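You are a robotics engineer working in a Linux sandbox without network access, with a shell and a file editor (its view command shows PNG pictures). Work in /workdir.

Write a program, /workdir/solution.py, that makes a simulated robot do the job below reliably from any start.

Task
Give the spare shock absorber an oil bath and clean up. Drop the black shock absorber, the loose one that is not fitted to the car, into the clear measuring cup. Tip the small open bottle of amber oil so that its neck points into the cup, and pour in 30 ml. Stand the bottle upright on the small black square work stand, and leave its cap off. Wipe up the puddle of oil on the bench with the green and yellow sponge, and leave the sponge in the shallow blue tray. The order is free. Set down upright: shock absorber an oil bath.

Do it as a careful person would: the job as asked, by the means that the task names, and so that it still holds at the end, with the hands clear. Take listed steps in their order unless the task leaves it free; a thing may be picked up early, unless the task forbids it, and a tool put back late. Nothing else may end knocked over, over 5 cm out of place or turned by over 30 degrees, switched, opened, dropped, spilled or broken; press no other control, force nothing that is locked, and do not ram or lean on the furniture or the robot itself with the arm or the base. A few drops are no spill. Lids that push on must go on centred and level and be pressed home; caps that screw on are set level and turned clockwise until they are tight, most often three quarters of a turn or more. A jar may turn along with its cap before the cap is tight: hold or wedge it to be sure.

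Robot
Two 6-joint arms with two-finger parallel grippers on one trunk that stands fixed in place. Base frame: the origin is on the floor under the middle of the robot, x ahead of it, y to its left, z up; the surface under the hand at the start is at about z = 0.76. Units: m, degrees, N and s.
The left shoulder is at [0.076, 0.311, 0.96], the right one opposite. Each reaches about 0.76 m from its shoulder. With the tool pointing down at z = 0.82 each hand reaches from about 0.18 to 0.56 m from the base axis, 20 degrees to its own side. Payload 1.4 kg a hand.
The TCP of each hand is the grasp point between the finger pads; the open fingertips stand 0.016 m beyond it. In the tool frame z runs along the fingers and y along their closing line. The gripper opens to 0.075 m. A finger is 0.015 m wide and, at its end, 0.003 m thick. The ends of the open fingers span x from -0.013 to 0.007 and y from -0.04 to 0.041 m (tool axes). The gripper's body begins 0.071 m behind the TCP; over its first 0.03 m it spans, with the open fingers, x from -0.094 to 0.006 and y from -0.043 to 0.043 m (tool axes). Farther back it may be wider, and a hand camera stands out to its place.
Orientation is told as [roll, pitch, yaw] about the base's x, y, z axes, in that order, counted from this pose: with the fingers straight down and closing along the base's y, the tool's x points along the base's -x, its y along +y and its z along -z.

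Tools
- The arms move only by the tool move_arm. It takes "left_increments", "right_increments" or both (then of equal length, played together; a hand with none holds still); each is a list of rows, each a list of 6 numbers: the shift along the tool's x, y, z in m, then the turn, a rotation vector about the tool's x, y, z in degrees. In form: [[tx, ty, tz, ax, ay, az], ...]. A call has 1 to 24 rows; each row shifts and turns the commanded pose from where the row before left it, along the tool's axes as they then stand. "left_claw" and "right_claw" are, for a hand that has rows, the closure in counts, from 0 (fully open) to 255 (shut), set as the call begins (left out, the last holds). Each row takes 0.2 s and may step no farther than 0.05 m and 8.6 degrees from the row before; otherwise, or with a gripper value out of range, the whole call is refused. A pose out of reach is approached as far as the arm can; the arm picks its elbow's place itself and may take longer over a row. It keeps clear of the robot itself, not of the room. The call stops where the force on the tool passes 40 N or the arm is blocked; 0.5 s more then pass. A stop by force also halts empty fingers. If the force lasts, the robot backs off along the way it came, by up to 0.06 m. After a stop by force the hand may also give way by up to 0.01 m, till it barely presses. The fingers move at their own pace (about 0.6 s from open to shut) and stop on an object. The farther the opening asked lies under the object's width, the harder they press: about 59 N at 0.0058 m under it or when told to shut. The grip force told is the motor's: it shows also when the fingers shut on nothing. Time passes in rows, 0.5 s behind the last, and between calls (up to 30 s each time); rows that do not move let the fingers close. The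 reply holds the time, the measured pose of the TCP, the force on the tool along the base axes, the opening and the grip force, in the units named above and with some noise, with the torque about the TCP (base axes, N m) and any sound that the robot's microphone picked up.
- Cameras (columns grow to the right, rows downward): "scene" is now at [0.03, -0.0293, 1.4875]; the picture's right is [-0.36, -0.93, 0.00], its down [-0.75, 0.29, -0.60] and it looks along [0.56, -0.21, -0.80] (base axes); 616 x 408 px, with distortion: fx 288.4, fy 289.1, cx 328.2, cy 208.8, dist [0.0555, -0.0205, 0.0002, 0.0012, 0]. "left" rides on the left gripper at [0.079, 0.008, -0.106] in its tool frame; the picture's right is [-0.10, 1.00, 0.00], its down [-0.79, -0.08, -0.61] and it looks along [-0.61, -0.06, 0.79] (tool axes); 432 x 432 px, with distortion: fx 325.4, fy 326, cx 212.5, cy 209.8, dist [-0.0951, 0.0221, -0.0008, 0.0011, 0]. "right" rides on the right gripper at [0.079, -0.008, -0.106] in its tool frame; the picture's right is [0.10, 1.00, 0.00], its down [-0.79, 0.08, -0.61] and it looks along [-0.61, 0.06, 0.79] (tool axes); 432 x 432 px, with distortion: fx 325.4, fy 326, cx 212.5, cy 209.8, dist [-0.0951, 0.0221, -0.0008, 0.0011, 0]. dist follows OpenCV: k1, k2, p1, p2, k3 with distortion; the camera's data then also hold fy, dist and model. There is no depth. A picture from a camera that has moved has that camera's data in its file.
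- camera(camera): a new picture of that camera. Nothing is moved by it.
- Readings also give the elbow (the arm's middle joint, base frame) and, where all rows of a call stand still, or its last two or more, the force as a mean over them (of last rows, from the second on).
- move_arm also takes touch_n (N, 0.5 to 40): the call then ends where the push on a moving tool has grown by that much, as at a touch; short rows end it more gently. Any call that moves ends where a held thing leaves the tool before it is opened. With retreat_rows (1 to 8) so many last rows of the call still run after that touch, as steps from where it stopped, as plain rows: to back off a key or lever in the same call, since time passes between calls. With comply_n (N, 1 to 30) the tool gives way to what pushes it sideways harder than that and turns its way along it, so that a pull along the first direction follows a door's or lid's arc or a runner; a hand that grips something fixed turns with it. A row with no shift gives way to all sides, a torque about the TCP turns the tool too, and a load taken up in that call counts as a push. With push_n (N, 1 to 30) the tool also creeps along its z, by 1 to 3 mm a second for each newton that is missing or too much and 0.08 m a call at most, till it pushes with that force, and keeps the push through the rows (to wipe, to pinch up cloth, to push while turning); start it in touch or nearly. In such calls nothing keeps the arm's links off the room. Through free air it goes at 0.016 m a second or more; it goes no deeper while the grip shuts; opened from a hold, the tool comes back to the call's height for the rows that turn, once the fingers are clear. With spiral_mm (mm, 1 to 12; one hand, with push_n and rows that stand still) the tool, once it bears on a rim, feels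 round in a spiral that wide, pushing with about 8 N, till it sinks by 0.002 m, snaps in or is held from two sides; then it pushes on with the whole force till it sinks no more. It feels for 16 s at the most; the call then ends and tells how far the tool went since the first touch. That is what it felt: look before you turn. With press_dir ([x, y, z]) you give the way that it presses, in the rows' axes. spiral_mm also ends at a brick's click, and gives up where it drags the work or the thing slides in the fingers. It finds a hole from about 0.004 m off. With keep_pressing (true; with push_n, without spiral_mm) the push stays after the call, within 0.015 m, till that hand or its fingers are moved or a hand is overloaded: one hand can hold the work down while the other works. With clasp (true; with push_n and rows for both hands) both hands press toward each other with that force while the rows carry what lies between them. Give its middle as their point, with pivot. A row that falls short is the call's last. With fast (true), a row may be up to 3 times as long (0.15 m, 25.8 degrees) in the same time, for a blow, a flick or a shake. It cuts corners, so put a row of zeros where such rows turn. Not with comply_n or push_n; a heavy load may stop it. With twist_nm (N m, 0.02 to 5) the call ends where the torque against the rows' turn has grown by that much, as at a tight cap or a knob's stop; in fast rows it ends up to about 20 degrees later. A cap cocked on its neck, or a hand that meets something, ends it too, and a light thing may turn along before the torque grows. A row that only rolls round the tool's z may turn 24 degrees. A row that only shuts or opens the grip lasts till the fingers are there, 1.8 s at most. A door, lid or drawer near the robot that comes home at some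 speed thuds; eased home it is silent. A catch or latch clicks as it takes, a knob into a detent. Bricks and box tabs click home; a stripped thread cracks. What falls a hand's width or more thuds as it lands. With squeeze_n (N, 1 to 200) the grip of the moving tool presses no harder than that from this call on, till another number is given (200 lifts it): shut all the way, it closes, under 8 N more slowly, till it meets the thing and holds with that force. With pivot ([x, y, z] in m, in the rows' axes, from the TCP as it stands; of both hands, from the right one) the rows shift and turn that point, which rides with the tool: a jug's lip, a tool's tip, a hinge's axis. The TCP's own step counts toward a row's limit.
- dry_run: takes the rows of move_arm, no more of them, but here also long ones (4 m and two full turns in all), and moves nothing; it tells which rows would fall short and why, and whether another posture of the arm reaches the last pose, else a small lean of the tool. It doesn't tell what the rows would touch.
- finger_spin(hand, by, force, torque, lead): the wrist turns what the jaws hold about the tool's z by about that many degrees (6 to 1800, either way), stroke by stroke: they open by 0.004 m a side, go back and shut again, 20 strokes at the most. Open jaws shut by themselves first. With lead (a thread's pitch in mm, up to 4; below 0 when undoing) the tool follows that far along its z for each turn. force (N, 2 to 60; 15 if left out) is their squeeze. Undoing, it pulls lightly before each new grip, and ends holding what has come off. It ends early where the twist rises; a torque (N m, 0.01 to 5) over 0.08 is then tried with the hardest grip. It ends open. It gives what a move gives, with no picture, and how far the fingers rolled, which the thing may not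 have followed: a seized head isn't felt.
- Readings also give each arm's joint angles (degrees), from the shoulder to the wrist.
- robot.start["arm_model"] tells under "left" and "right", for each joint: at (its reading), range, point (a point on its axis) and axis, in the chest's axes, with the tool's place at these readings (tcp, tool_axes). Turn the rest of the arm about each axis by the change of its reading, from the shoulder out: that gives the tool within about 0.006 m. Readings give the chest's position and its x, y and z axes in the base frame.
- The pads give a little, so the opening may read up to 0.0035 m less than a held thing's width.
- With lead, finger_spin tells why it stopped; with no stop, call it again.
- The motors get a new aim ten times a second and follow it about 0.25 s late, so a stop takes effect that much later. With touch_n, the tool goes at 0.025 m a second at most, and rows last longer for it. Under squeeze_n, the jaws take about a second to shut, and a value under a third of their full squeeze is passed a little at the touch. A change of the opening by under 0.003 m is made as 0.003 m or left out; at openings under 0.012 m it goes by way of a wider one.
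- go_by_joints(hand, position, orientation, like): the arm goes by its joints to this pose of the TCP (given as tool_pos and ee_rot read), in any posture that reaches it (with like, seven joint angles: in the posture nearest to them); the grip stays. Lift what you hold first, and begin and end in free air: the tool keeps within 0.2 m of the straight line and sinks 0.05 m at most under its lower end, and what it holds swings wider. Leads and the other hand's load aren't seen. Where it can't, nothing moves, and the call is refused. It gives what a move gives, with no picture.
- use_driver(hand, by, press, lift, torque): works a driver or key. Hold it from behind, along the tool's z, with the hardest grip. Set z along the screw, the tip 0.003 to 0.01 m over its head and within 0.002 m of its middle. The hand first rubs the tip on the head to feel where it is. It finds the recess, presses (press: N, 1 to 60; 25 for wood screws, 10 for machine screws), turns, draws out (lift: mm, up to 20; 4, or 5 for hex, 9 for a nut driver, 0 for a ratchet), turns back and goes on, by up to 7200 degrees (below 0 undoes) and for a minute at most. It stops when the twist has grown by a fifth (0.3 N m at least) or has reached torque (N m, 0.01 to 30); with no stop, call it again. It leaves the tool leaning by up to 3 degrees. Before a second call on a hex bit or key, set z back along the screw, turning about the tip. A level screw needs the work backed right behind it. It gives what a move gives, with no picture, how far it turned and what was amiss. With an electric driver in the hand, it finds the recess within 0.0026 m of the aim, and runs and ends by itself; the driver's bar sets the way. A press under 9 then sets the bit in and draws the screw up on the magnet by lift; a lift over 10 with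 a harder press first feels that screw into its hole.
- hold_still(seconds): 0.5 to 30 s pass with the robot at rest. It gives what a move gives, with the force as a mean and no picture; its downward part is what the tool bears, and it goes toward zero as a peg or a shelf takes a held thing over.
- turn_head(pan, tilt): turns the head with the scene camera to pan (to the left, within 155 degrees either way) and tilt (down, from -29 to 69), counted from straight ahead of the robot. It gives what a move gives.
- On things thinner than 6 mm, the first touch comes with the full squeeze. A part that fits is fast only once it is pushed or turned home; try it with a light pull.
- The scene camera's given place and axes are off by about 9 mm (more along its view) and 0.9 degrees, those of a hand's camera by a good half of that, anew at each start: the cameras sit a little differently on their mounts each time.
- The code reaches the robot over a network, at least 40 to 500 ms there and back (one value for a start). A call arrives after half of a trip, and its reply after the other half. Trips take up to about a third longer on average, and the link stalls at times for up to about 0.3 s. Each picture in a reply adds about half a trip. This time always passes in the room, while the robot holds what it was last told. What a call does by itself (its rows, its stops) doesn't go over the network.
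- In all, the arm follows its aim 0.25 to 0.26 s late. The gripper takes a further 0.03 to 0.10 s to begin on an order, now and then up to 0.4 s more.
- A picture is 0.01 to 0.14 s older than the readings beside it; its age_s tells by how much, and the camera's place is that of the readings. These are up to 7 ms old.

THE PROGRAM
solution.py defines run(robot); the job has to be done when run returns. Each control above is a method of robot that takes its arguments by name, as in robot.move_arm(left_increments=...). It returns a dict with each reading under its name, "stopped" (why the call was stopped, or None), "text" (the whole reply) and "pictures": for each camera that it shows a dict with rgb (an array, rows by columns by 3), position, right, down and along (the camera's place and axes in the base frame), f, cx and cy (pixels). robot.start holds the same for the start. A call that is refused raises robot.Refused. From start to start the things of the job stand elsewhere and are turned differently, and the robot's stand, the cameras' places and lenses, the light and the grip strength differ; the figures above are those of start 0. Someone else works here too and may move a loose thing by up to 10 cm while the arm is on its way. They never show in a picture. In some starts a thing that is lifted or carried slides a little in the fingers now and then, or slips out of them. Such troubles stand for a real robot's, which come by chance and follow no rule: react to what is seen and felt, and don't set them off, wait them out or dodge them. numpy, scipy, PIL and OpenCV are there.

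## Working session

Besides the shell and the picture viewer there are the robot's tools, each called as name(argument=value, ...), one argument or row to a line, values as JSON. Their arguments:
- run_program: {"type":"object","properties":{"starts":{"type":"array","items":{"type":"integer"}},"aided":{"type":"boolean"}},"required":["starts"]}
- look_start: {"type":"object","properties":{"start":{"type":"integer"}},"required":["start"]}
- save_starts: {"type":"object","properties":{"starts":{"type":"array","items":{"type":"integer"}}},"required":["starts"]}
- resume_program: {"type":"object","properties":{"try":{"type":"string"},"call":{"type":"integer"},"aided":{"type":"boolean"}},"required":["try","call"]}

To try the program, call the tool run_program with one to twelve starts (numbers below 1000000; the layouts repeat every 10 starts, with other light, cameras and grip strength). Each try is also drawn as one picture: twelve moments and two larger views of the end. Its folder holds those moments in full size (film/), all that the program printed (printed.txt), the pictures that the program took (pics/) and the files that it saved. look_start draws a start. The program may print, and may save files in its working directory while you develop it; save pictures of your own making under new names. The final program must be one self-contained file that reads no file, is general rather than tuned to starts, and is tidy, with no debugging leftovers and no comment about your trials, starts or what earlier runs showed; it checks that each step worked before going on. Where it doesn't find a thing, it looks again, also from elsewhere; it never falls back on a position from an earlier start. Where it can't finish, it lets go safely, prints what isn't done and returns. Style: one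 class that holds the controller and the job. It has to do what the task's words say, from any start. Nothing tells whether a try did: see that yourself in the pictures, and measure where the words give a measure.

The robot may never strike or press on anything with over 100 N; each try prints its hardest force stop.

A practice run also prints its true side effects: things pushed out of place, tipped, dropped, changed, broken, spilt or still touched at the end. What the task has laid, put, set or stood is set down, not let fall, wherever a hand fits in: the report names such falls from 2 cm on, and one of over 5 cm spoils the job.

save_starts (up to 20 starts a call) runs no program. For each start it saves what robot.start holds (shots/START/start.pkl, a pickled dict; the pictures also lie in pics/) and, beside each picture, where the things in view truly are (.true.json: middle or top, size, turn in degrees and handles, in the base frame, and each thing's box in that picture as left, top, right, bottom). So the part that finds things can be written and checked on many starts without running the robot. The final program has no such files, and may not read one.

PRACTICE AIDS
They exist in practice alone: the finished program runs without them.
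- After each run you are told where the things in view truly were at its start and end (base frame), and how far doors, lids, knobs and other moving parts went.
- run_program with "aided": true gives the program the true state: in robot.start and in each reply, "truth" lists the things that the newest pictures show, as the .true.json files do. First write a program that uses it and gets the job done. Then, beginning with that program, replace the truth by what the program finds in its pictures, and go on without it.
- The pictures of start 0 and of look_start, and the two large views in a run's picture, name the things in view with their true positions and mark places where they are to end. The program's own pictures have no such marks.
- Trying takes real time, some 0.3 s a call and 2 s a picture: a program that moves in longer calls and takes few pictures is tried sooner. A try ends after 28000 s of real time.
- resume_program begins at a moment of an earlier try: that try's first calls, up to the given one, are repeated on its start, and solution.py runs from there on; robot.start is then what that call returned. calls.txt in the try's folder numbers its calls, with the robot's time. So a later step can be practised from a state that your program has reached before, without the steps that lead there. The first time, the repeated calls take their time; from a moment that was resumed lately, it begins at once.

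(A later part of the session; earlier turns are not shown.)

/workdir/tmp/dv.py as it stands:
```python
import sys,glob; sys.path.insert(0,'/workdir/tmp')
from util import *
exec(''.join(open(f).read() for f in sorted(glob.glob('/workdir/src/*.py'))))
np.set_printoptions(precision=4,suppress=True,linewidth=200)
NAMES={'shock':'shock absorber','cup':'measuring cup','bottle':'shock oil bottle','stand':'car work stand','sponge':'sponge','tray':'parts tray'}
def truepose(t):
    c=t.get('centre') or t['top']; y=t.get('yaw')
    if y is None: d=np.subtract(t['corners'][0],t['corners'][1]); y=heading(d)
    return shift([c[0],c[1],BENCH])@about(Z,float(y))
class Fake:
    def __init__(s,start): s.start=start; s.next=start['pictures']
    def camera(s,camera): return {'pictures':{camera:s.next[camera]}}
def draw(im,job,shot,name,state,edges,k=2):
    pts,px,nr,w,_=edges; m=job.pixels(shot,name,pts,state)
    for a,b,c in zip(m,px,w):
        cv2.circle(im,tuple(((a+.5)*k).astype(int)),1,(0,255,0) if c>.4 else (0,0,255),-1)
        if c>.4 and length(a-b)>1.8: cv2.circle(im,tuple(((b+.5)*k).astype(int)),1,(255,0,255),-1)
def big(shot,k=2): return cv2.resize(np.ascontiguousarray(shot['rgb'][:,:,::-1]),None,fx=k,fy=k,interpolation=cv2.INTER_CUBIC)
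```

```bash
cd /workdir && cat src/30_motion.py src/40_plan.py
```

```text
    # ---------------------------------------------------------------- motion

    def load(self, side):
        return next((name for name, holder in self.holder.items() if holder == side), None)

    def holds(self, side, name):
        return GRIPS[name][0] < self.opening(side) < GRIPS[name][1] and self.reading[side + "_grip_force"] > 2.5

    def send(self, side, poses, **options):
        """Play poses in the robot's own reckoning, one row each unless they lie too far apart."""
        poses = list(poses)
        while poses:
            part = [self.command[side]]
            while poses and len(part) <= 24:
                step = np.linalg.inv(part[-1]) @ poses[0]
                count = 1 + int(max(length(place(step)) / .049, length(rotvec(step)) / 8.5))
                part.append(poses.pop(0) if count == 1 else self.line(part[-1], poses[0], count)[0])
            steps = np.linalg.inv(part[:-1]) @ part[1:]
            rows = np.c_[place(steps), rotvec(steps)].tolist()
            self.reading = self.robot.move_arm(**{side + "_increments": rows}, **options)
            stopped, name = self.reading["stopped"], self.load(side)
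            short = "out of reach" in self.reading["text"]
            self.command[side] = self.read_pose(side) if stopped or short else part[-1]
            self.note("sent", side, np.array(part[1:]))
            if name and not self.holds(side, name):
                self.set_free(name)
                raise RuntimeError(f"the {name} slipped from the fingers")
            if stopped and "left the tool" in stopped:
                poses = part[1 + int(re.search(r"row (\d+)", stopped)[1]):] + poses
            elif stopped or short:
                raise RuntimeError(f"the {side} arm was stopped: {stopped or 'out of reach'}")

    def grip(self, side, opening, squeeze=200):
        claw = int(np.clip(255 * (1 - opening / OPEN), 0, 255))
        self.send(side, self.command[side][None], squeeze_n=squeeze, **{side + "_claw": claw})

    def drive(self, side, postures, rest=1):
        """Play true joint angles, one row each, leading each joint by what its friction holds back."""
        q = self.joints(side)
        sag = SAG + (self.load(side) == "bottle") * BOTTLE_SAG
        lead = np.clip(self.inverse(side, self.command[side]) - q, sag - 3 * FRICTION, sag + 3 * FRICTION)
        rows = []
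        for aim in postures - self.offsets(side):
            step, q = aim - q, aim
            lead = np.where(step > 0, np.maximum(lead, np.minimum(lead + 5 * step, sag + FRICTION)),
                            np.minimum(lead, np.maximum(lead + 5 * step, sag - FRICTION)))
            rows.append(np.clip(q + lead, JOINT_LOW - ELBOW_RESERVE, JOINT_HIGH))
        self.lead[side] = lead
        self.send(side, self.forward(side, np.array(rows + rows[-1:] * rest)))

    def rebase(self, side):
        """An arm at rest in free air shows what it is told, give or take friction; a brush may have changed that."""
        told = self.forward(side, self.joints(side) + self.lead[side])
        gap = np.linalg.inv(told) @ self.command[side]
        excess = max(1, length(place(gap)) / 0.013, length(rotvec(gap)) / 2.4)
        if excess > 1: self.note("rebased", place(gap), rotvec(gap))
        self.command[side] = told @ nudge(np.r_[place(gap), rotvec(gap)] / excess)

    @staticmethod
    def line(start, goal, count=12):
        share = np.arange(1, count + 1)[:, None] / count
        return (shift(share * (place(goal) - place(start))) @ start
                @ turn(share * rotvec(np.linalg.inv(start) @ goal)))

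    def follow(self, side, path, pace=1.0):
        """Move through a dense run of poses, starting and ending gently."""
        path = np.r_[[self.tool(side)], path]
        postures = np.clip(self.inverse(side, path), JOINT_LOW - ELBOW_RESERVE, JOINT_HIGH)
        steps = np.linalg.inv(path[:-1]) @ path[1:]
        rows = np.max([length(place(steps)) / .036, length(rotvec(steps)) / 6.3,
                       np.abs(np.diff(postures, axis=0)).max(1) / 9], axis=0) / pace
        run = np.r_[0, np.cumsum(rows + 1e-6)]
        clock = np.linspace(0, 1, int(run[-1]) + 3)[1:]
        at = run[-1] * (clock - 0.25 * np.sin(2 * np.pi * clock) / (2 * np.pi))
        self.drive(side, np.stack([np.interp(at, run, joint) for joint in postures.T], -1))

    def move(self, side, goal, pace=0.5):
        self.follow(side, self.line(self.tool(side), goal), pace)

    def press(self, side, goal, force):
        """Bear straight down with the fingertips: each soft joint is led by what that force bends it."""
        start, q = self.tool(side), self.inverse(side, goal)
        heights = place(self.forward(side, q + np.eye(7, 6)) @ along(Z, 0.016))[:, 2]
        levers = np.degrees(heights[6] - heights[:6])
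        self.move(side, self.forward(side, q + force * levers * SOFTNESS), 0.15)
        self.move(side, start, 0.4)

    def settle(self, side, goal, within=0.002):
        for _ in range(3):
            if length(place(self.tool(side)) - place(goal)) < within:
                break
            self.drive(side, self.inverse(side, goal)[None])

    def travel(self, side, goal):
        """Go to a pose in free air, over whatever stands on the way or might have been put there."""
        start, name = self.tool(side), self.load(side)
        if name == "bottle":
            path = np.r_[[start], self.line(start, goal, 30)]
        else:
            path = self.forward(side, np.linspace(self.inverse(side, start), self.inverse(side, goal), 31))
        balls = self.balls(self.opening(side), name)
        lowest = (apply(path, balls[:, :3])[..., 2] - balls[:, 3]).min(1) - BENCH
        apart = length(place(path)[:, None, :2] - place(path)[None, :, :2])
        cruise = 0.04 if name else np.clip(1.5 * np.minimum(apart[0], apart[-1]), 0.04, MOUTH + 0.02)
        need = np.maximum(0.02 - self.room(path, balls, beside=0.02), cruise - lowest)
        raised = self.eased(side, along(Z, np.maximum((need - apart).max(1), 0)) @ path)
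        self.follow(side, np.r_[self.line(start, raised[0], 3), raised[1:], self.line(raised[-1], goal, 3)],
                    0.7 if name == "bottle" else 1.0)
        self.rebase(side)
        if length(place(self.tool(side)) - place(goal)) > 0.03:
            raise RuntimeError(f"the {side} arm was held back")

    def eased(self, side, poses):
        """The poses, with the fingers tipped outward as far as it takes to bring them within reach."""
        outward = about(Z, heading(place(poses) - self.shoulder[side]))[..., :3, 1]
        tips = np.multiply.outer(np.arange(0, -31, -1.5), outward)
        options = shift(place(poses)) @ turn(tips) @ shift(-place(poses)) @ poses
        reached = self.inverse(side, options)[..., 2] > JOINT_LOW[2] + 10
        return np.take_along_axis(options, reached.argmax(0)[None, ..., None, None], 0)[0]

    def park(self, side):
        goal = shift([0.25, 0.5 if side == "left" else -0.5, 1.03]) @ hand(0, 10)
        if self.load(side) == "bottle":
            goal = shift([0.48, 0.48, 0.83]) @ about(Z, 15.0) @ self.grasp_of("bottle")
        if length(place(self.tool(side)) - place(goal)) > 0.04:
            self.travel(side, goal)

    def rise(self, side, height):
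        self.move(side, self.eased(side, along(Z, height) @ self.tool(side)))

    # ---------------------------------------------------------------- planning

    def balls(self, opening, name=None):
        """The gripper and what it holds, as balls (x, y, z, radius) in the tool frame."""
        finger = FINGER_BALLS + (0, opening / 2, 0, 0)
        balls = np.r_[finger, finger * (1, -1, 1, 1), BODY_BALLS]
        if name:
            points = apply(np.linalg.inv(self.grasp_of(name)), CLOUDS[name][::1 if name == "bottle" else 4])
            balls = np.r_[balls, np.c_[points, np.zeros(len(points))]]
        return balls

    def bulk(self, side, q):
        """A whole arm at these joint angles, as the centres and radii of balls."""
        joints = self.skeleton(side, q)
        limbs = [joints[..., :-1, :] + share * np.diff(joints, axis=-2) for share in (0.25, 0.5, 0.75, 1)]
        balls = self.balls(self.opening(side), self.load(side))
        balls = balls[(balls[:, 3] > 0.01) | (np.arange(len(balls)) % len(FINGER_BALLS) == 0)]
        return (np.concatenate(limbs + [apply(self.forward(side, q), balls[:, :3])], -2),
                np.r_[np.full(12, LIMB_RADIUS), balls[:, 3]])

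    @staticmethod
    def spacing(first, second):
        """The least gap between each of some sets of balls and each of some others."""
        (mine, my_radii), (theirs, their_radii) = first, second
        gaps = cdist(mine.reshape(-1, 3), theirs.reshape(-1, 3))
        gaps = gaps.reshape(len(mine), -1, len(my_radii), theirs[..., 0].size)
        gaps = (gaps - my_radii[:, None]).min((1, 2)).reshape(len(mine), len(theirs), -1, len(their_radii))
        return (gaps - their_radii).min((2, 3))

    def standing(self, skip):
        return [name for name in self.anchor if name not in skip and name not in self.holder]

    def aside(self, name, points):
        """How far points lie beside a thing's footprint."""
        long, wide, rounding, _ = FOOTPRINTS[name]
        local = apply(np.linalg.inv(self.pose(name)), points)
        return length(np.maximum(np.abs(local[..., :2]) - (long, wide), 0)) - rounding

    def room(self, poses, balls, skip=(), beside=0.008, hollow=None):
        """How far the balls could sink at each pose before they came near a thing on the bench."""
        centres, radii = apply(poses, balls[:, :3]), balls[:, 3]
        above = TRUNK_TOP - 3 * np.maximum(centres[..., 0] - radii - TRUNK_FRONT, 0)
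        for name in self.standing(skip):
            aside = np.abs(self.aside(name, centres)) if name == hollow else self.aside(name, centres)
            top = self.spot(name)[2] + FOOTPRINTS[name][3]
            above = np.maximum(above, top - 3 * np.maximum(aside - radii - beside, 0))
        return (centres[..., 2] - radii - above).min(-1)

    def strain(self, side, poses, balls=None, skip=()):
        """The cost of poses for being near the joints' limits or near other things."""
        slack = self.slack(side, poses)
        cost = 10 * ramp(slack, 15, 0) ** 2 + NEVER * (slack < 0)
        if balls is not None:
            room = self.room(poses, balls, skip)
            cost = cost + 15 * ramp(room, 0.035, 0) ** 2 + NEVER * (room < 0)
        return cost

    @staticmethod
    def cheapest(cost, purpose):
        if not np.min(cost) < NEVER:
            raise RuntimeError(f"there is no free way to {purpose}")
        return np.unravel_index(np.argmin(cost), np.shape(cost))

    def spot(self, name):
        return place(self.pose(name))

    def viewpoint(self, side, target, distance, swing=0.0):
        """A pose that points the fingers at a target from a distance, as steeply as reach allows."""
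        yaw, lean = grid(np.arange(-20, 21, 10), np.arange(5, 60, 5))
        poses = (shift(target) @ hand(heading(target - self.shoulder[side]) + swing + yaw, lean)
                 @ along(Z, -distance))
        cost = self.strain(side, poses, self.balls(OPEN, self.load(side))) + 0.1 * lean + 0.1 * np.abs(yaw)
        return poses[self.cheapest(cost, "look at the bench")]

    def vantage(self, side, name, goal):
        """A pose near a goal from which the hand's camera sees a thing past what the hand holds."""
        shot, load = self.shots[side], self.load(side)
        self.hide(shot, None, [load])
        x, y, z, yaw, back = grid(np.arange(-.12, .05, .04), np.arange(-.12, .13, .04), [.05, .08],
                                  np.arange(-40, 41, 20), [0, 15, 30] + [40] * (load != "bottle"))
        poses = shift(np.c_[x, y, z] + place(goal)) @ about(Z, yaw) @ shift(-place(goal)) @ goal @ about(Y, back)
        pixels = self.lens(shot, apply(np.linalg.inv(poses @ self.mount[side]) @ self.pose(name), CLOUDS[name]))
        hidden = self.sample(shot["hidden"].astype(np.float32), pixels, 1).mean(-1)
        cost = (self.strain(side, poses, self.balls(self.opening(side), load)) + 50 * length(np.c_[x, y, z])
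                + 20 * hidden + 80 * hidden ** 2 + 0.1 * back + 0.08 * np.abs(yaw))
        return poses[self.cheapest(cost, f"look at the {name}")]

    def plan_bottle(self):
        """Tool poses in the bottle's frame: two to look from, then the grasp."""
        bottle = self.pose("bottle")
        yaw, lean, rise = grid(np.arange(-100, 61, 5), [60, 63], [0.03, 0.055])
        grasps = along(Z, 0.055 + 0.001 * (lean - 60)) @ hand(0, lean)
        backs = [shift(share * (np.outer(rise, Z) - 0.065 * X)) for share in (1, 0.45, 0)]
        ways = about(Z, yaw)[:, None] @ np.stack([back @ grasps for back in backs], 1)
        ways = np.linalg.inv(bottle) @ shift(place(bottle)) @ ways
        cost = (self.strain("left", bottle @ ways, self.balls(OPEN), ["bottle"]).max(1)
                + self.stand_options(grasps[:, None])[1].min(1) + (lean - 60) + 60 * rise
                + 0.03 * np.abs(yaw - heading(place(bottle) - self.shoulder["left"])))
        return ways[self.cheapest(cost, "take the bottle")]

    def stand_options(self, grasp):
        """Tool poses that stand the held bottle on the work stand, and their costs.

        At the end of the arm's reach it is set a little short of the middle, or on the near edge of its foot.
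        """
        stand = self.spot("stand")
        yaw, short, tip = grid(np.arange(-50, 51, 10), [0, 0.007, 0.014], [0, 3, 6])
        facing = about(Z, heading(stand - self.shoulder["left"]))
        poses = (shift(stand + Z * STAND_TOP) @ facing @ along(X, -short) @ about(Z, yaw)
                 @ along(X, -0.021) @ about(Y, -tip) @ along(X, 0.021) @ grasp)
        cost = sum(self.strain("left", pose, self.balls(OPEN), ["stand", "bottle"])
                   for pose in (poses, along(Z, 0.03) @ poses, poses @ along(Z, -0.06)))
        return poses, cost + 0.03 * np.abs(yaw) + 300 * short + 2 * tip

    def pouring(self, azimuth, spin, tilts):
        """Tool poses that tip the held bottle toward an azimuth, its mouth low over the cup."""
        poses = (shift(self.spot("cup") + Z * CUP_HEIGHT) @ about(Z, azimuth) @ along(X, -0.008)
                 @ about(Y, tilts) @ about(Z, -spin) @ along(Z, -MOUTH) @ self.grasp_of("bottle"))
        balls = self.balls(self.opening("left"), "bottle")
        lowest = (apply(poses, balls[:, :3])[..., 2] - balls[:, 3]).min(-1) - BENCH
        lift = np.maximum(0.010 + 0.008 * ramp(tilts, 95, 75) - self.room(poses, balls),
                          0.03 + 0.05 * ramp(tilts, 60, READY) - lowest)
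        return along(Z, lift) @ poses, lift

    def plan_pour(self):
        """Which way to tip the bottle, and from where the right hand's camera watches the cup."""
        cup = self.spot("cup")
        azimuth, spin = grid(np.arange(-180, 180, 15), np.arange(-60, 61, 15))
        poses, lift = self.pouring(azimuth[:, None], spin[:, None], np.array([READY, 55, 70, 85, 100, DEEPEST]))
        pour_cost = self.strain("left", poses).max(1) + 400 * lift[:, 2:].mean(1)
        pours = np.argsort(pour_cost)[:20]
        pourer, radii = self.bulk("left", self.inverse("left", poses[pours]))

        bearing, distance, slope = grid(np.arange(10, 141, 10), np.arange(.26, .47, .04), [16, 22, 28])
        sights = shift(cup + Z * 0.02) @ about(Z, bearing) @ about(Y, slope)
        watches = (shift(place(sights @ along(X, -distance))) @ hand(bearing, 68 - slope)
                   @ shift(-place(self.mount["right"])))
        rays = np.stack(grid(np.arange(-.16, .07, .02), [-.02, 0, .02], [0], [.004]), -1)
        backdrop = np.stack(grid(np.arange(.03, .17, .02), [-.035, 0, .035], [0]), -1)
        behind = apply(shift(cup) @ about(Z, bearing), backdrop)
        overview = self.shots["scene"]
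        tinted = self.sample(self.material(overview, "bath"), self.pixels(overview, None, behind), 0).mean(-1)
        watch_cost = (self.strain("right", watches, self.balls(OPEN)) + 30 * distance + 0.25 * slope + 25 * tinted
                      + 8 * ramp(self.room(sights, rays[rays[:, 0] > 0], ["cup", "shock"]), 0, -.02)
                      + 30 * ramp(self.room(sights, rays[rays[:, 0] < 0], ["cup"]), .02, 0))
        views = np.argsort(watch_cost)[:90]

        ways = np.linspace(self.joints("right"), self.inverse("right", watches[views]), 12, axis=1)
        apart = np.minimum(self.spacing((pourer[:, :1], radii), self.bulk("right", ways[:, 6:])),
                           self.spacing((pourer, radii), self.bulk("right", ways[:, -1:])))
        sight = self.spacing((pourer[:, 2:], radii), (apply(sights[views], rays[1::3, :3]), np.zeros(1)))
        cost = (pour_cost[pours, None] + watch_cost[views] + 30 * ramp(sight, .03, .01)
                + 25 * ramp(apart, .11, .05) + NEVER * (apart < .05))
        i, j = self.cheapest(cost, "pour")
        self.note("pour plan", azimuth[pours[i]], spin[pours[i]], lift[pours[i]], bearing[views[j]], distance[views[j]], slope[views[j]], apart[i, j], sight[i, j], cost[i, j])
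        return azimuth[pours[i]], spin[pours[i]], watches[views[j]]

    def from_above(self, name, grasps, cost):
        """The cheapest of these grasps, either way round, after two poses to look from on the way there."""
        side, pose = ARM[name], self.pose(name)
        grasps, cost = np.r_[grasps, about(Z, 180.0) @ grasps], np.r_[cost, cost]
        ways = self.eased(side, pose @ grasps[:, None] @ along(Z, [-0.11, -0.05, 0]))
        ways[:, 2] = pose @ grasps
        cost = cost + self.strain(side, ways, self.balls(GRIPS[name][2]), [name, self.support.get(name)]).max(1)
        return np.linalg.inv(pose) @ ways[self.cheapest(cost, f"take the {name}")]

    def plan_shock(self):
        """The shock is taken near its far end, so that tipping the hand forward hangs it upright.

        Where room is short the fingers come down askew, and turn it as they shut.
        """
        lean, side = grid(np.arange(-25, 36, 5), np.arange(-20, 21, 10))
        lowest = 0.006 * np.abs(np.sin(np.radians(lean))) + 0.012 * np.abs(np.sin(np.radians(side)))
        tips = shift(np.outer(0.002 + lowest, Z) + 0.016 * X)
        skew = np.arange(-30.0, 31, 15)[:, None]
        grasps = tips @ hand(skew, lean, side) @ along(Z, -0.016)
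        cost = (self.bath_options(grasps[2, :, None])[1].min(1) + 0.4 * np.abs(side) + 0.1 * np.abs(lean)
                + 0.7 * np.abs(skew))
        return self.from_above("shock", grasps.reshape(-1, 4, 4), cost.ravel())

    def bath_options(self, grasp):
        """Tool poses that hang the held shock low in the cup, and their costs."""
        azimuth, tilt = grid(np.arange(-120, 121, 15), [5, 12, 20, 28, 36])
        poses = (shift(self.spot("cup")) @ about(Z, azimuth) @ along(X, -0.02 * np.sin(np.radians(tilt)))
                 @ about(Y, tilt - 90) @ shift([0.0305, 0, -0.008]) @ grasp)
        balls = self.balls(GRIPS["shock"][2] - 0.012)
        lift = np.maximum(0.006 - self.room(poses, balls, ["shock"], 0.004, hollow="cup"), 0.008)
        poses = along(Z, lift) @ poses
        lowest = (apply(poses, balls[:, :3])[..., 2] - balls[:, 3]).min(-1) - BENCH
        cost = (self.strain("left", poses) + self.strain("left", along(Z, 0.06) @ poses) + 500 * lift
                + 0.15 * np.abs(tilt - 12) + 20 * ramp(lowest, 0.04, 0.015) + NEVER * (lowest < 0.012))
        return poses, cost

    def plan_sponge(self):
        lean, side = grid(np.arange(-10, 41, 10), np.arange(-15, 16, 5))
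        grasps = along(Z, 0.016) @ hand(0, lean, side) @ along(Z, -0.014)
        target = self.spot("sponge") if self.puddle is None else self.puddle.mean(0)
        wipes = shift(target) @ about(Z, np.arange(-90, 136, 15)) @ along(Y, [[-0.04], [0.04]])
        cost = (self.tray_options(grasps[:, None, None])[1].min(1) + 0.5 * np.abs(side) + 0.15 * np.abs(lean - 15)
                + np.sort(self.strain("right", wipes @ grasps[:, None, None]).max(1))[:, 2])
        return self.from_above("sponge", grasps, cost)

    def tray_options(self, grasp):
        """Runs of tool poses that put the held sponge into the tray, and their costs.

        It hovers with one corner low, dips that corner in, slides it up to the walls and lies down.
        """
        flip, sign, roll, pitch = (a[:, None] for a in grid([0, 180], [-1, 1], [0, 5, 10, 15], [0, 5, 10]))
        poses = (self.pose("tray") @ about(Z, flip) @ along(Z, TRAY_FLOOR + np.array([.022, .004, 0, 0]))
                 @ along(X, np.array([.008, .008, -.003, -.003]) - .045)
                 @ along(Y, sign * (np.array([.005, .005, -.002, 0]) - .030))
                 @ about(Y, -np.maximum(pitch, [13, 13, 13, 0])) @ about(X, sign * np.maximum(roll, [14, 14, 4, 0]))
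                 @ along(X, .045) @ along(Y, sign * .030) @ grasp)
        cost = self.strain("right", poses[..., ::3, :, :], self.balls(OPEN), ["tray", "sponge"]).max(-1)
        return poses, cost + (0.7 * roll + pitch).ravel()

    def plan_press(self):
        """The tool's pose with the fingertips sunk into the sponge's higher end, once that lies in the tray."""
        tray, lengthwise = self.pose("tray"), self.pose("sponge")[:3, 0]
        high = np.sign(tray[:3, 0] @ lengthwise * lengthwise[2])
        yaw, lean, side = grid(np.arange(-180, 180, 15), np.arange(-30, 46, 5), np.arange(-20, 21, 5))
        poses = tray @ shift([0.028 * high, 0, 0.024]) @ hand(yaw, lean, side) @ along(Z, -0.016)
        cost = self.strain("right", along(Z, [[0], [.045]]) @ poses, self.balls(PRESS_OPENING), ["tray", "sponge"])
        return poses[self.cheapest(cost.max(0) + 0.1 * np.abs(lean) + 0.6 * np.abs(side)
                                   + 20 * np.sin(np.radians(yaw)) ** 2, "press the sponge in")]

    def plan_stroke(self, puddle):
        """Tool poses along a stroke of the held sponge that begins beside the puddle and crosses it."""
        yaw, way, before, beyond = grid(np.arange(-180, 180, 15), [-1, 1], np.arange(.025, .07, .01),
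                                        np.arange(0, .05, .01))
        local = apply(about(Z, -yaw), puddle)
        middle, extent = (local.max(1) + local.min(1)) / 2, np.ptp(local, axis=1)
        across = way[:, None] * np.linspace(-before, beyond, 6, axis=1)
        poses = (about(Z, yaw) @ shift(middle))[:, None] @ along(Y, across) @ self.grasp_of("sponge")
        missed = np.maximum(extent[:, 0] - 0.07, 0) + np.maximum(extent[:, 1] / 2 - 0.01 - beyond, 0)
        cost = (self.strain("right", poses, self.balls(self.opening("right"), "sponge")).max(1)
                + 500 * missed - 250 * before - 60 * beyond + 0.01 * np.abs(self.inverse("right", poses[:, 3])[:, 5]))
        return poses[self.cheapest(cost, "wipe")]
```

```bash
cd /workdir && cat src/50_job.py
```

```text
    # ---------------------------------------------------------------- looking

    def look(self, camera, needed=None):
        """Take a picture with a hand's camera and fit all that it shows.

        A needed thing has to be there, unless the head camera has twice found it in place since.
        """
        shot, load = self.shoot(camera), self.load(camera)
        if load:
            self.jostle(load, 0.1)
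        self.see(shot, load or camera, stray=0.01 if load else 0)
        if needed and not (self.see(shot, needed, leeway=0.02) or self.see(shot, needed, 0.005, 0.3, leeway=0)):
            self.misses[needed] += 1
            if self.misses[needed] < 3:
                raise RuntimeError(f"the {needed} is not where it was expected")
        for name in self.standing([needed, *self.support, *self.support.values()]):
            if self.steepness(shot, name) > 25:
                self.see(shot, name, 0.005, least=0.65, leeway=0)
        return shot

    def find_puddle(self, shot):
        """Note the largest patch of oil that lies on bare bench; later on, what is left of it."""
        self.hide(shot, None, self.anchor)
        xs, ys = np.arange(.30, .78, .003), np.arange(-.35, .40, .003)
        spots = np.stack(grid(xs, ys, [BENCH]), -1).reshape(len(xs), len(ys), 3)
        oil, bare = (self.sample(self.masked(shot, name), self.pixels(shot, None, spots)) for name in ("oil", "bench"))
        near = self.puddle is None or length(spots - self.puddle.mean(0)) < 0.08
        labels, count = ndimage.label(ndimage.binary_opening((oil > 0.5) & near, np.ones((3, 3))))
        for patch in sorted((labels == label + 1 for label in range(count)), key=np.sum, reverse=True):
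            around = np.abs(ndimage.distance_transform_edt(~patch) - 5) < 2
            self.note("patch", patch.sum(), spots[patch].mean(0), (bare[around] < 0.5).mean())
            if (bare[around] < 0.5).mean() < 0.25:
                self.puddle = spots[patch]
                self.done.discard("wipe")
                return

    def find(self, shot, name, within):
        """Tell whether a picture from above shows a thing: where it was, or else somewhere on the bench."""
        plain = name in self.anchor and self.support.get(name) != "cup"
        return plain and self.see(shot, name, 0.01, least=0.55, leeway=0.01) or self.search(shot, name, within)

    def survey(self):
        """Clear the head camera's view and find all that is still needed, from elsewhere if need be."""
        for side in ("right", "left"):
            self.park(side)
        wanted = {name for step in STEPS if step not in self.done for name in STEPS[step][0]}
        missing = [name for name in SHAPES if name in wanted and name not in self.holder]
        for camera, aim, within in (("scene", (0, 55), .14), ("scene", (15, 48), .25), ("scene", (-15, 60), 1),
                                    ("left", (.52, .15), 1), ("right", (.52, -.10), 1)):
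            if camera == "scene":
                self.reading = self.robot.turn_head(pan=aim[0], tilt=aim[1])
            elif self.load(camera):
                continue
            else:
                self.travel(camera, self.viewpoint(camera, np.r_[aim, BENCH], 0.22))
            shot = self.shoot(camera)
            missing = [name for name in missing if not self.find(shot, name, within)]
            wiping = self.support.get("sponge") != "tray"
            if wiping:
                self.find_puddle(shot)
            if camera in SIDES:
                self.park(camera)
            if not missing and not (wiping and self.puddle is None):
                return

    def calibrate(self):
        """Look at the things from several sides with each hand, which shows up the arms' errors."""
        for side, names in (("left", ("cup", "stand", "bottle")), ("right", ("tray", "sponge"))):
            middle = np.mean([self.spot(name) for name in names], 0)
            for swing in (35, -35):
                self.travel(side, self.viewpoint(side, middle, 0.2, swing))
                self.look(side)
            if side == "left":
                self.hover_over("cup")
                self.look(side)
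                self.park(side)

    def hover_over(self, name, swing=0.0):
        side = ARM.get(name, "left")
        self.travel(side, self.viewpoint(side, self.spot(name) + Z * FOOTPRINTS[name][3] / 2, 0.13, swing))

    # ---------------------------------------------------------------- handling

    def set_free(self, name):
        """Believe that a thing which has left the fingers rests on what lies below it."""
        pose, below, height = self.pose(name), None, BENCH
        for support, top in (("stand", STAND_TOP), ("tray", TRAY_FLOOR)):
            if support in self.anchor and (np.abs(place(np.linalg.inv(self.pose(support)) @ pose)[:2])
                                           < FOOTPRINTS[support][:2]).all():
                below, height = support, BENCH + top
        self.assume(name, shift(np.r_[place(pose)[:2], height]) @ about(Z, heading(pose[:3, 0])), below, 0.2)

    def fetch(self, name):
        """Take a thing unless it is held already, looking at it anew on the way there."""
        side = ARM[name]
        if self.load(side) == name:
            return
        self.put_back(side)
        if name == "bottle":
            self.hover_over(name)
            self.look(side, name)
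        wide, asked, squeeze = GRIPS[name][2:]
        way = {"bottle": self.plan_bottle, "shock": self.plan_shock, "sponge": self.plan_sponge}[name]()
        self.travel(side, self.pose(name) @ way[0])
        for stage in way[1:]:
            self.look(side, name)
            if self.opening(side) > wide + 0.005:
                self.grip(side, wide)
            self.move(side, self.pose(name) @ stage, 0.3)
        self.settle(side, self.pose(name) @ way[-1])
        self.note("grasping", name)
        self.jostle(name, 0.15)
        self.grip(side, asked, squeeze)
        if not self.holds(side, name):
            raise RuntimeError(f"the fingers missed the {name}")
        tool, pose = self.tool(side), self.pose(name)
        pose = pose @ about(Z, heading(tool[:3, 1]) - heading(pose[:3, 1]))
        pose = pose @ along(Y, place(np.linalg.inv(pose) @ tool @ along(Z, 0.015))[1])
        self.assume(name, pose, side, 0.15)
        self.origin[name] = pose
        self.move(side, self.eased(side, along(Z, 0.04) @ tool), 0.3)
        self.look(side)

    def release(self, side, opening=OPEN):
        self.note("releasing", self.load(side))
        self.set_free(self.load(side))
        self.grip(side, opening)

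    def set_down(self, side, goal):
        """Lower what the hand holds until it stands at the tool's goal, let go and back off."""
        self.move(side, along(Z, 0.010) @ goal, 0.25)
        self.settle(side, along(Z, 0.010) @ goal)
        self.move(side, along(Z, -0.003) @ goal, 0.12)
        self.release(side)
        self.move(side, self.eased(side, goal @ along(Z, -0.06)), 0.4)

    def put_back(self, side):
        """Return what a hand holds, if anything, to the place it was taken from."""
        name = self.load(side)
        if name:
            goal = self.origin[name] @ self.grasp_of(name)
            self.travel(side, self.eased(side, along(Z, 0.03) @ goal))
            self.set_down(side, goal)

    def carry(self, name, target, options, height):
        """Bring a thing above its target, looking at that on the way; returns the cheapest option."""
        side = ARM[name]
        self.fetch(name)
        poses, cost = options(self.grasp_of(name))
        goal = poses[self.cheapest(cost, f"reach the {target}")].reshape(-1, 4, 4)[0]
        self.travel(side, self.vantage(side, target, goal))
        self.look(side, target)
        poses, cost = options(self.grasp_of(name))
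        choice = self.cheapest(cost, f"reach the {target}")
        hover = along(Z, height) @ poses[choice].reshape(-1, 4, 4)[0]
        self.travel(side, hover)
        self.settle(side, hover, 0.003)
        self.look(side)
        return options(self.grasp_of(name))[0][choice]

    # ---------------------------------------------------------------- the job

    def wipe(self):
        if self.puddle is None:
            raise RuntimeError("the puddle has not been found")
        self.fetch("sponge")
        stroke = self.plan_stroke(self.puddle)
        self.travel("right", along(Z, 0.02) @ stroke[0])
        pressed = along(Z, -0.004) @ stroke
        self.follow("right", np.r_[along(Z, [0.006]) @ stroke[0], pressed[1:]], 0.25)
        self.move("right", pressed[1], 0.3)
        self.move("right", pressed[-1], 0.3)
        self.rise("right", 0.04)
        self.look("right")

    def look_at_tray(self):
        """Tell how the sponge lies in the tray: how far off its middle, how much turned, how high its upper end."""
        self.jostle("tray", 0.2)
        self.jostle("sponge", 0.5)
        shot = self.shoot("right")
        if not self.see(shot, "sponge"):
            raise RuntimeError("the sponge is not to be seen at the tray")
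        self.see(shot, "tray", stray=0.005, least=0.35)
        lying = np.linalg.inv(self.pose("tray")) @ self.pose("sponge")
        self.note("lying", place(lying), np.degrees(lying[1:3, 0]))
        return np.abs(place(lying)), np.degrees(np.arcsin(abs(lying[1, 0]))), lying[2, 3] + 0.045 * abs(lying[2, 0])

    def stow_sponge(self):
        for pose in self.carry("sponge", "tray", self.tray_options, 0.0)[1:]:
            self.move("right", pose, 0.2)
        self.release("right")
        self.rise("right", 0.025)
        self.move("right", self.eased("right", self.tool("right") @ along(Z, -0.08)), 0.4)
        offset, turned, _ = self.look_at_tray()
        if self.support.get("sponge") != "tray" or offset[0] > 0.015 or offset[1] > 0.007 or turned > 8:
            raise RuntimeError("the sponge lies askew on the tray")

    def seat_sponge(self):
        """The sponge is a tight fit, so that one end stays on the rim until it is pressed in."""
        if self.support.get("sponge") != "tray":
            raise RuntimeError("the sponge is not at the tray")
        self.hover_over("sponge")
        self.look_at_tray()
        pose = self.plan_press()
        self.grip("right", PRESS_OPENING)
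        self.travel("right", along(Z, 0.045) @ pose)
        self.press("right", pose, 11)
        self.hover_over("sponge")
        self.grip("right", OPEN)
        self.assume("sponge", self.pose("tray") @ along(Z, TRAY_FLOOR), "tray")
        if self.look_at_tray()[2] > 0.65 * TRAY_RIM:
            raise RuntimeError("the sponge still rests on the rim")

    def pour(self):
        self.fetch("bottle")
        azimuth, spin, watch = self.plan_pour()
        self.travel("left", self.pouring(azimuth, spin, np.array(READY))[0])
        self.travel("right", watch)
        self.look("right", "cup")
        try:
            self.follow("left", self.pouring(azimuth, spin, np.linspace(READY, FIRST - 5, 8))[0], 0.4)
            self.dose((azimuth, spin))
        finally:
            if self.load("left"):
                self.follow("left", self.pouring(azimuth, spin, np.linspace(self.tilt(), READY, 12))[0], 0.5)
        self.park("right")

    def stand_bottle(self):
        self.set_down("left", self.carry("bottle", "stand", self.stand_options, 0.025))
        self.look("left", "bottle")
        if self.support.get("bottle") != "stand":
            raise RuntimeError("the bottle is beside the work stand")

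    def bathe_shock(self):
        if self.support.get("shock") != "cup":
            goal = self.carry("shock", "cup", self.bath_options, 0.05)
            self.move("left", goal, 0.2)
            self.release("left", self.opening("left") + 0.012)
            self.assume("shock", self.pose("cup"), "cup", 0)
            self.move("left", goal @ along(Z, -0.02) @ along(X, -0.03), 0.3)
            self.grip("left", OPEN)
        for swing in (0, 40, -40):
            self.hover_over("cup", swing)
            shot = self.look("left")
            inside = np.zeros(shot["gripper"].shape, np.uint8)
            self.fill(inside, self.pixels(shot, "cup", rings([(CUP_FLOOR, CUP_BORE), (0.04, CUP_BORE)])))
            self.note("bathed", self.material(shot, "black")[inside > 0].mean())
            if self.material(shot, "black")[inside > 0].mean() > 0.03:
                return
        raise RuntimeError("the shock absorber is not to be seen in the cup")

    def regroup(self):
        """Open the empty hands, take the arms out of the way and look at the bench again."""
        for side in SIDES:
            if not self.load(side) and self.opening(side) < OPEN - 0.003:
                self.grip(side, OPEN)
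            if not self.load(side) and place(self.tool(side))[2] < 0.92:
                self.rise(side, 0.06)
        self.survey()

    def attempt(self, action, *arguments):
        try:
            action(*arguments)
            return True
        except Exception as trouble:
            print(f"{action.__name__}: {trouble}")
            return False

    def run(self):
        """Work through the steps and try again where one fails.

        After every other failure the hands put back what they hold and the other half of the job goes first.
        """
        self.attempt(self.regroup)
        if not self.attempt(self.calibrate):
            self.attempt(self.regroup)
        tries = {step: count for step, (_, count, _) in STEPS.items()}
        order = list(STEPS)
        while step := next((step for step in order if step not in self.done and tries[step]), None):
            tries[step] -= 1
            if self.attempt(getattr(self, step)):
                self.done.add(step)
            elif tries[step] % 2 == 0:
                order = order[3:] + order[:3]
                for side in SIDES:
                    self.attempt(self.put_back, side)
            if step not in self.done or "bottle" not in self.holder:
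                self.attempt(self.regroup)
        for side in SIDES:
            self.attempt(self.put_back, side)
            self.attempt(self.park, side)
        print(f"The cup was last measured at {self.poured:.1f} ml of oil.")
        for step, (_, _, amiss) in STEPS.items():
            if step not in self.done:
                print(f"Not done: {amiss}.")
```

```bash
cd /workdir && cat tmp/rp.py && cat dev/hooks.py && ls runs/023_start102 && cat runs/023_start102/out.txt | head -120
```

```text
"""replay: python tmp/rp.py RUN i,j,k [names] [k] [crop] -> tmp/a.png"""
from dv import *
import pickle,copy
class R(OilBath):
    im=None; k=2
    def note(s,k,*a):
        if k=='see':
            s.last=a
            if s.im is not None: draw(s.im,s,a[0],a[1],a[2],a[3],s.k)
_c={}
def load(run):
    if run not in _c: _c[run]=pickle.load(open(glob.glob(f'/workdir/runs/{run}*/log.pkl')[0],'rb'))
    return _c[run]
def restore(run,i,cls=R):
    L=load(run); f=Fake(L['start']); j=cls(f)
    sn=copy.deepcopy(next(e[2] for e in L['log'] if e[0]=='shoot' and e[1]==i))
    for k in('state','cov','anchor','holder','reading','posture','white','done','support','misses','puddle','poured'):
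        if k in sn: setattr(j,k,sn[k])
    for n in j.anchor: j.misses.setdefault(n,0)
    p=L['pics'][i]; f.next={p['camera']:p}; j.truth=sn['truth']
    return j,j.shoot(p['camera']),[e[2:] for e in L['log'] if e[0]=='see' and e[1]==i]
def tile(ims,cols):
    h=max(i.shape[0] for i in ims); w=max(i.shape[1] for i in ims)
    ims=[cv2.copyMakeBorder(i,0,h-i.shape[0],0,w-i.shape[1],cv2.BORDER_CONSTANT) for i in ims]
    while len(ims)%cols: ims.append(np.zeros_like(ims[0]))
    return np.vstack([np.hstack(ims[i:i+cols]) for i in range(0,len(ims),cols)])
if __name__=='__main__':
    ims=[]; names=sys.argv[2].split(',') if len(sys.argv)>2 and sys.argv[2]!='-' else None; K=float(sys.argv[3]) if len(sys.argv)>3 else 1.4
    for spec in sys.argv[1].split('+'):
      run,idx=spec.split(':')
      for i in map(int,idx.split(',')):
        j,sh,sees=restore(run,i); j.k=K; im=big(sh,K)
        for name,stray,least,ok in sees:
            j.im=im if not names or name in names else None; j.last=None
            if name in j.anchor or name in SIDES:
                r=j.see(sh,name,stray,least)
                if j.im is not None: print(run,i,name,r,None if j.last is None else np.round(j.last[4:],2))
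        if len(sys.argv)>4:
            c=j.pixels(sh,names[0],np.array([[0,0,FOOTPRINTS[names[0]][3]/2]]))[0]; w=int(sys.argv[4]); im=cv2.getRectSubPix(im,(int(w*K),int(w*K)),tuple(c*K))
        cv2.putText(im,f'{run} {i}',(5,15),0,.5,(255,255,0),1); ims.append(im)
    cv2.imwrite('/workdir/tmp/a.png',tile(ims,min(len(ims),max(1,int(1900/ims[0].shape[1])))))


import pickle, time, traceback
np.set_printoptions(precision=4,suppress=True,linewidth=200)
NAMES={'shock':'shock absorber','cup':'measuring cup','bottle':'shock oil bottle','stand':'car work stand','sponge':'sponge','tray':'parts tray'}
def P(*a):
    with open('out.txt','a') as f: print(*a,file=f)
class Spy:
    def __init__(s,robot): s.r=robot; s.start=robot.start; s.Refused=robot.Refused; s.truth={}; s.take(robot.start); s.pics=[]
    def take(s,r):
        for t in r.get('truth',[]) or []: s.truth[t['name']]=dict(t,t=r.get('t'))
        return r
    def camera(s,camera):
        r=s.take(s.r.camera(camera=camera)); s.pics.append(dict(r['pictures'][camera],camera=camera)); return r
    def __getattr__(s,n): return lambda **k: s.take(getattr(s.r,n)(**k))
class Dev(OilBath):
    def __init__(s,robot):
        s.log=[]; s.info={}; super().__init__(Spy(robot))
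    def slim(s): return {a:b for a,b in s.reading.items() if a not in('pictures','text','arm_model','truth')}
    def snap(s): return pickle.loads(pickle.dumps(dict(state=s.state,cov=s.cov.astype(np.float64),anchor=s.anchor,holder=s.holder,reading=s.slim(),posture=s.posture,white=s.white,truth=s.robot.truth,done=s.done,support=s.support,misses=s.misses,puddle=s.puddle,poured=s.poured)))
    def err(s,name):
        t=s.robot.truth.get(NAMES.get(name))
        if not t or name not in s.anchor: return ''
        c={'shock':.008,'cup':.03,'bottle':.054,'stand':.05,'sponge':.016,'tray':.01}[name]; T=s.pose(name)
        c=.025 if name=='stand' and t.get('centre') else c; e=(place(T@along(Z,c))-(t.get('centre') or t['top']))*1000; o='e(%.0f %.0f %.0f)'%tuple(e)
        if name in('tray','shock') and name not in s.holder: o+=' y%.0f'%((heading(T[:3,0])-t['yaw']+90)%180-90)
        if name=='bottle' and name in s.holder: o+=' t%.0f/%s'%(s.tilt(),t.get('tilt'))
        return o
    def shoot(s,camera):
        sn=s.snap(); sh=super().shoot(camera); sh['i']=len(s.robot.pics)-1; s.log.append(('shoot',sh['i'],sn)); P(f"#{sh['i']} {camera} t={s.reading['t']}"); return sh
    def see(s,shot,name,stray=0.02,least=0.4,leeway=1.0):
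        s.info={}; ok=super().see(shot,name,stray,least,leeway); s.log.append(('see',shot['i'],name,stray,least,ok))
        if s.info or least<.5: P('    ',name,'ok' if ok else 'NO',' '.join(f'{k}{v:.2f}' for k,v in s.info.items()),s.err(name))
        return ok
    def assume(s,name,pose,holder=None,size=1.0):
        if size!=1.0: s.log.append(('assume',name,pose,holder,size,s.slim()))
        super().assume(name,pose,holder,size)
    def search(s,shot,name,within):
        keep=dict(s.anchor),dict(s.support),s.state.copy(),s.cov.copy(); ok=super().search(shot,name,within); t=s.robot.truth.get(NAMES[name])
        if t:
            c=t.get('centre') or t['top']
            if not ok or length(s.spot(name)[:2]-c[:2])>.045: P('  SEARCH WRONG',name,ok,c)
        return ok
    def note(s,k,*a):
        if k=='see': s.info.update(q=a[4],s=a[5])
        elif k=='unmoved': s.info['u']=a[0]
        elif k=='search': P('  search',a[0],a[1][0],next((g for g in a[1] if length(g[1]-a[1][0][1])>.03),None))
        elif k=='sent':
            s.log.append(('sent',a[0],a[1],s.slim(),s.load(a[0]),dict(s.robot.truth)))
            if s.reading['stopped']: P('  STOPPED',s.reading['stopped'][:90],s.opening(a[0]),s.reading[a[0]+'_grip_force'])
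            for k,v in s.reading.items():
                if 'leant' in k or 'out of reach' in k or 'sound' in k or 'heard' in k: P('  REMARK',k,v)
        elif k in('grasping','releasing'):
            t=s.robot.truth.get(NAMES[a[0]],{}); side=ARM[a[0]]; P(' ',k,a[0],s.err(a[0]),t.get('centre'),t.get('tilt'),'tool',place(s.tool(side)),'open',s.opening(side),s.reading[side+'_contact_force'])
        else: P(' ',k,*[np.round(x,4) if not isinstance(x,str) else x for x in a])
    def attempt(s,step,*a):
        def wrapped(*a):
            P('==',step.__name__,*a,s.reading['t'])
            try: step(*a)
            except Exception as e: P('  TROUBLE',repr(e)); raise
        wrapped.__name__=step.__name__
        return super().attempt(wrapped,*a)
def run(robot):
    job=JOB(robot)
    try: job.run()
    except Exception: P(traceback.format_exc()); print(traceback.format_exc()[-600:])
    P('end',job.reading['t'],job.offsets('left'),job.offsets('right'))
    pickle.dump(dict(start=robot.start,log=job.log,pics=job.robot.pics),open('log.pkl','wb'))
AID=True
JOB=Dev
calls.txt
film
film.png
log.pkl
out.txt
pics
printed.txt
solution.py
== regroup 0.0
#0 scene t=8.3
  search tray (0.98, array([ 0.54, -0.18])) (0.22, array([ 0.8413, -0.3911]))
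     tray ok q1.00 s0.16 u0.16 e(-6 -14 0) y-1
  search sponge (0.94, array([ 0.416, -0.148])) (0.38, array([ 0.7334, -0.134 ]))
     sponge ok q0.95 s0.37 u0.37 e(-8 -12 0)
  search stand (0.82, array([0.6566, 0.0842])) (0.34, array([0.8563, 0.0057]))
     stand ok q0.87 s0.06 u0.06 e(-9 -13 0)
  search shock (0.82, array([0.4985, 0.184 ])) (0.42, array([ 0.7858, -0.3397]))
     shock ok q0.87 s0.07 u0.07 e(-7 -13 0) y-8
  search bottle (1.0, array([ 0.5722, -0.0397])) (0.52, array([ 0.6705, -0.1966]))
     bottle ok q0.98 s0.06 u0.06 e(-6 -11 0)
  search cup (0.99, array([0.5517, 0.2604])) (0.39, array([ 0.7095, -0.3008]))
     cup ok q1.00 s0.02 u0.02 e(-5 -14 0)
  patch 274 [0.4824 0.0291 0.76  ] 0.0
== calibrate 8.3
#1 left t=14.2
     left ok q0.80 s3.34 u3.33 
     stand ok q0.72 s1.36 u1.69 e(-8 -10 0)
     shock ok q0.89 s0.08 u2.34 e(-6 -10 0) y-6
     bottle ok q0.93 s2.20 u2.48 e(-8 -9 0)
     cup ok q0.95 s0.20 u0.20 e(-7 -12 0)
#2 left t=17.8
     left ok q0.78 s0.14 u0.14 
     tray ok q0.95 s0.07 u0.52 e(-11 -8 0) y-1
     stand NO q0.60 s0.43 e(-11 -11 0)
     bottle NO q0.52 s0.20 e(-9 -8 0)
#3 left t=20.9
     left ok q0.77 s0.26 u0.25 
     stand ok q0.79 s0.40 u4.97 e(-12 -7 0)
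     shock ok q0.86 s0.08 u8.54 e(-13 -5 0) y-8
     cup ok q0.69 s0.24 u0.26 e(-12 -6 0)
#4 right t=27.9
     right ok q0.92 s4.56 u4.54 
     tray ok q0.98 s1.74 u4.69 e(-9 -1 0) y0
     sponge NO q0.63 s2.90 e(-8 -3 0)
     stand ok q0.86 s0.66 u2.24 e(-12 -3 0)
     bottle ok q0.87 s0.26 u0.72 e(-9 -3 0)
#5 right t=31.6
     right ok q0.93 s0.39 u0.39 
     tray ok q0.95 s0.26 u0.58 e(-8 -4 0) y0
     sponge ok q0.76 s1.19 u2.06 e(-7 -6 0)
     stand ok q0.89 s0.10 u0.32 e(-11 -3 0)
     bottle ok q0.95 s0.32 u0.49 e(-8 -3 0)
== wipe 31.6
#6 right t=33.9
     right ok q0.82 s0.07 u0.07 
     sponge ok q0.96 s2.29 u1.81 e(-8 -6 0)
     tray ok q0.86 s0.51 u0.35 e(-8 -4 0) y0
     bottle NO q0.46 s0.23 e(-9 -3 0)
#7 right t=36.3
     right ok q0.88 s0.11 u0.11 
     sponge ok q0.92 s1.04 u2.74 e(-8 -6 0)
     tray ok q0.88 s0.40 u0.34 e(-7 -4 0) y0
     bottle ok q0.84 s0.03 u0.49 e(-9 -4 0)
  grasping sponge e(-8 -6 0) [0.421, -0.134, 0.776] None tool [ 0.4089 -0.1411  0.7888] open 0.0751 [-6.9, -1.8, 2.6]
  STOPPED stopped in row 1 (right hand): the held thing left the tool; the commanded pose is now the 0.0398 6.7
#8 right t=41.9
     sponge ok q0.72 s0.16 u3.67 e(-7 -6 -0)
     tray ok q0.75 s0.14 u0.50 e(-7 -4 0) y0
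#9 right t=53.3
     sponge ok q0.72 s0.02 u0.65 e(-5 -6 3)
     stand ok q0.91 s0.54 u3.87 e(-9 -3 0)
     bottle ok q0.94 s0.52 u2.46 e(-7 -1 0)
== regroup 53.3
#10 scene t=59.6
     tray ok q1.00 s0.01 u0.10 e(-7 -2 0) y-0
     stand ok q0.86 s0.01 u0.01 e(-9 -2 0)
     shock ok q0.91 s0.01 u0.01 e(-9 -2 0) y-7
     bottle ok q0.98 s0.02 u0.03 e(-7 -1 0)
     cup ok q1.00 s0.01 u0.01 e(-7 -2 0)
  patch 37 [0.5    0.0159 0.76  ] 0.0
== wipe 59.6
#11 right t=75.7
     sponge ok q0.69 s0.11 u3.27 e(-10 -1 1)
     shock ok q0.73 s0.13 u4.63 e(-9 -3 0) y-7
     bottle NO q0.10 s0.26 e(-75 -63 32)
== regroup 75.7
#12 scene t=82.3
     tray ok q1.00 s0.01 u0.03 e(-7 -3 0) y-0
     stand ok q0.82 s0.00 u0.07 e(-8 -3 0)
     shock ok q0.89 s0.01 u0.02 e(-9 -3 0) y-7
     bottle NO q0.16 s0.55 e(-75 -63 32)
  search bottle (0.4, array([ 0.6726, -0.1451])) (0.35, array([0.6114, 0.004 ]))
  SEARCH WRONG bottle False [0.643, 0.033, 0.782]
     cup ok q0.99 s0.01 u0.01 e(-8 -3 0)
#13 scene t=83.8
     bottle NO q0.20 s0.60 e(-75 -63 32)
  search bottle (0.48, array([ 0.6728, -0.187 ])) (0.43, array([ 0.6801, -0.1531]))
  SEARCH WRONG bottle False [0.643, 0.033, 0.782]
#14 scene t=85.4
     bottle NO q0.14 s0.75 e(-75 -63 32)
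  search bottle (0.5, array([ 0.6742, -0.1911])) (0.49, array([ 0.6759, -0.1264]))
  SEARCH WRONG bottle False [0.643, 0.033, 0.782]
#15 left t=89.0
     bottle NO q0.10 s0.64 e(-75 -63 32)
  search bottle (0.48, array([0.6167, 0.0199])) (0.29, array([0.5847, 0.1267]))
  SEARCH WRONG bottle False [0.643, 0.033, 0.782]
== stow_sponge 92.7
#16 right t=97.1
     sponge ok q0.77 s0.12 u2.13 e(-8 -5 -2)
     tray ok q0.99 s2.09 u3.18 e(-7 -3 0) y-0
#17 right t=102.3
     sponge ok q0.78 s0.01 u0.43 e(-8 -4 -3)
  releasing sponge e(-9 -5 -4) [0.551, -0.162, 0.787] None tool [ 0.5391 -0.1624  0.8009] open 0.0394 [-6.0, -1.2, 1.0]
#18 right t=114.8
     sponge ok q0.99 s1.02 u3.10 e(-7 -5 -2)
     tray ok q0.58 s0.11 u0.25 e(-8 -5 0) y1
  lying [-0.0031 -0.0018  0.0095] [-0.4607 10.204 ]
== regroup 114.8
#19 scene t=121.8
     stand ok q0.78 s0.00 u0.03 e(-8 -3 0)
     shock ok q0.89 s0.01 u0.02 e(-9 -4 0) y-7
     bottle NO q0.18 s0.55 e(-75 -63 32)
  search bottle (0.43, array([ 0.6726, -0.1451])) (0.38, array([0.6114, 0.003 ]))
  SEARCH WRONG bottle False [0.643, 0.033, 0.782]
     cup ok q1.00 s0.01 u0.02 e(-8 -3 0)
#20 scene t=123.2
     bottle NO q0.10 s0.36 e(-75 -63 32)
  search bottle (0.47, array([ 0.6743, -0.1927])) (0.44, array([ 0.6785, -0.1475]))
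```

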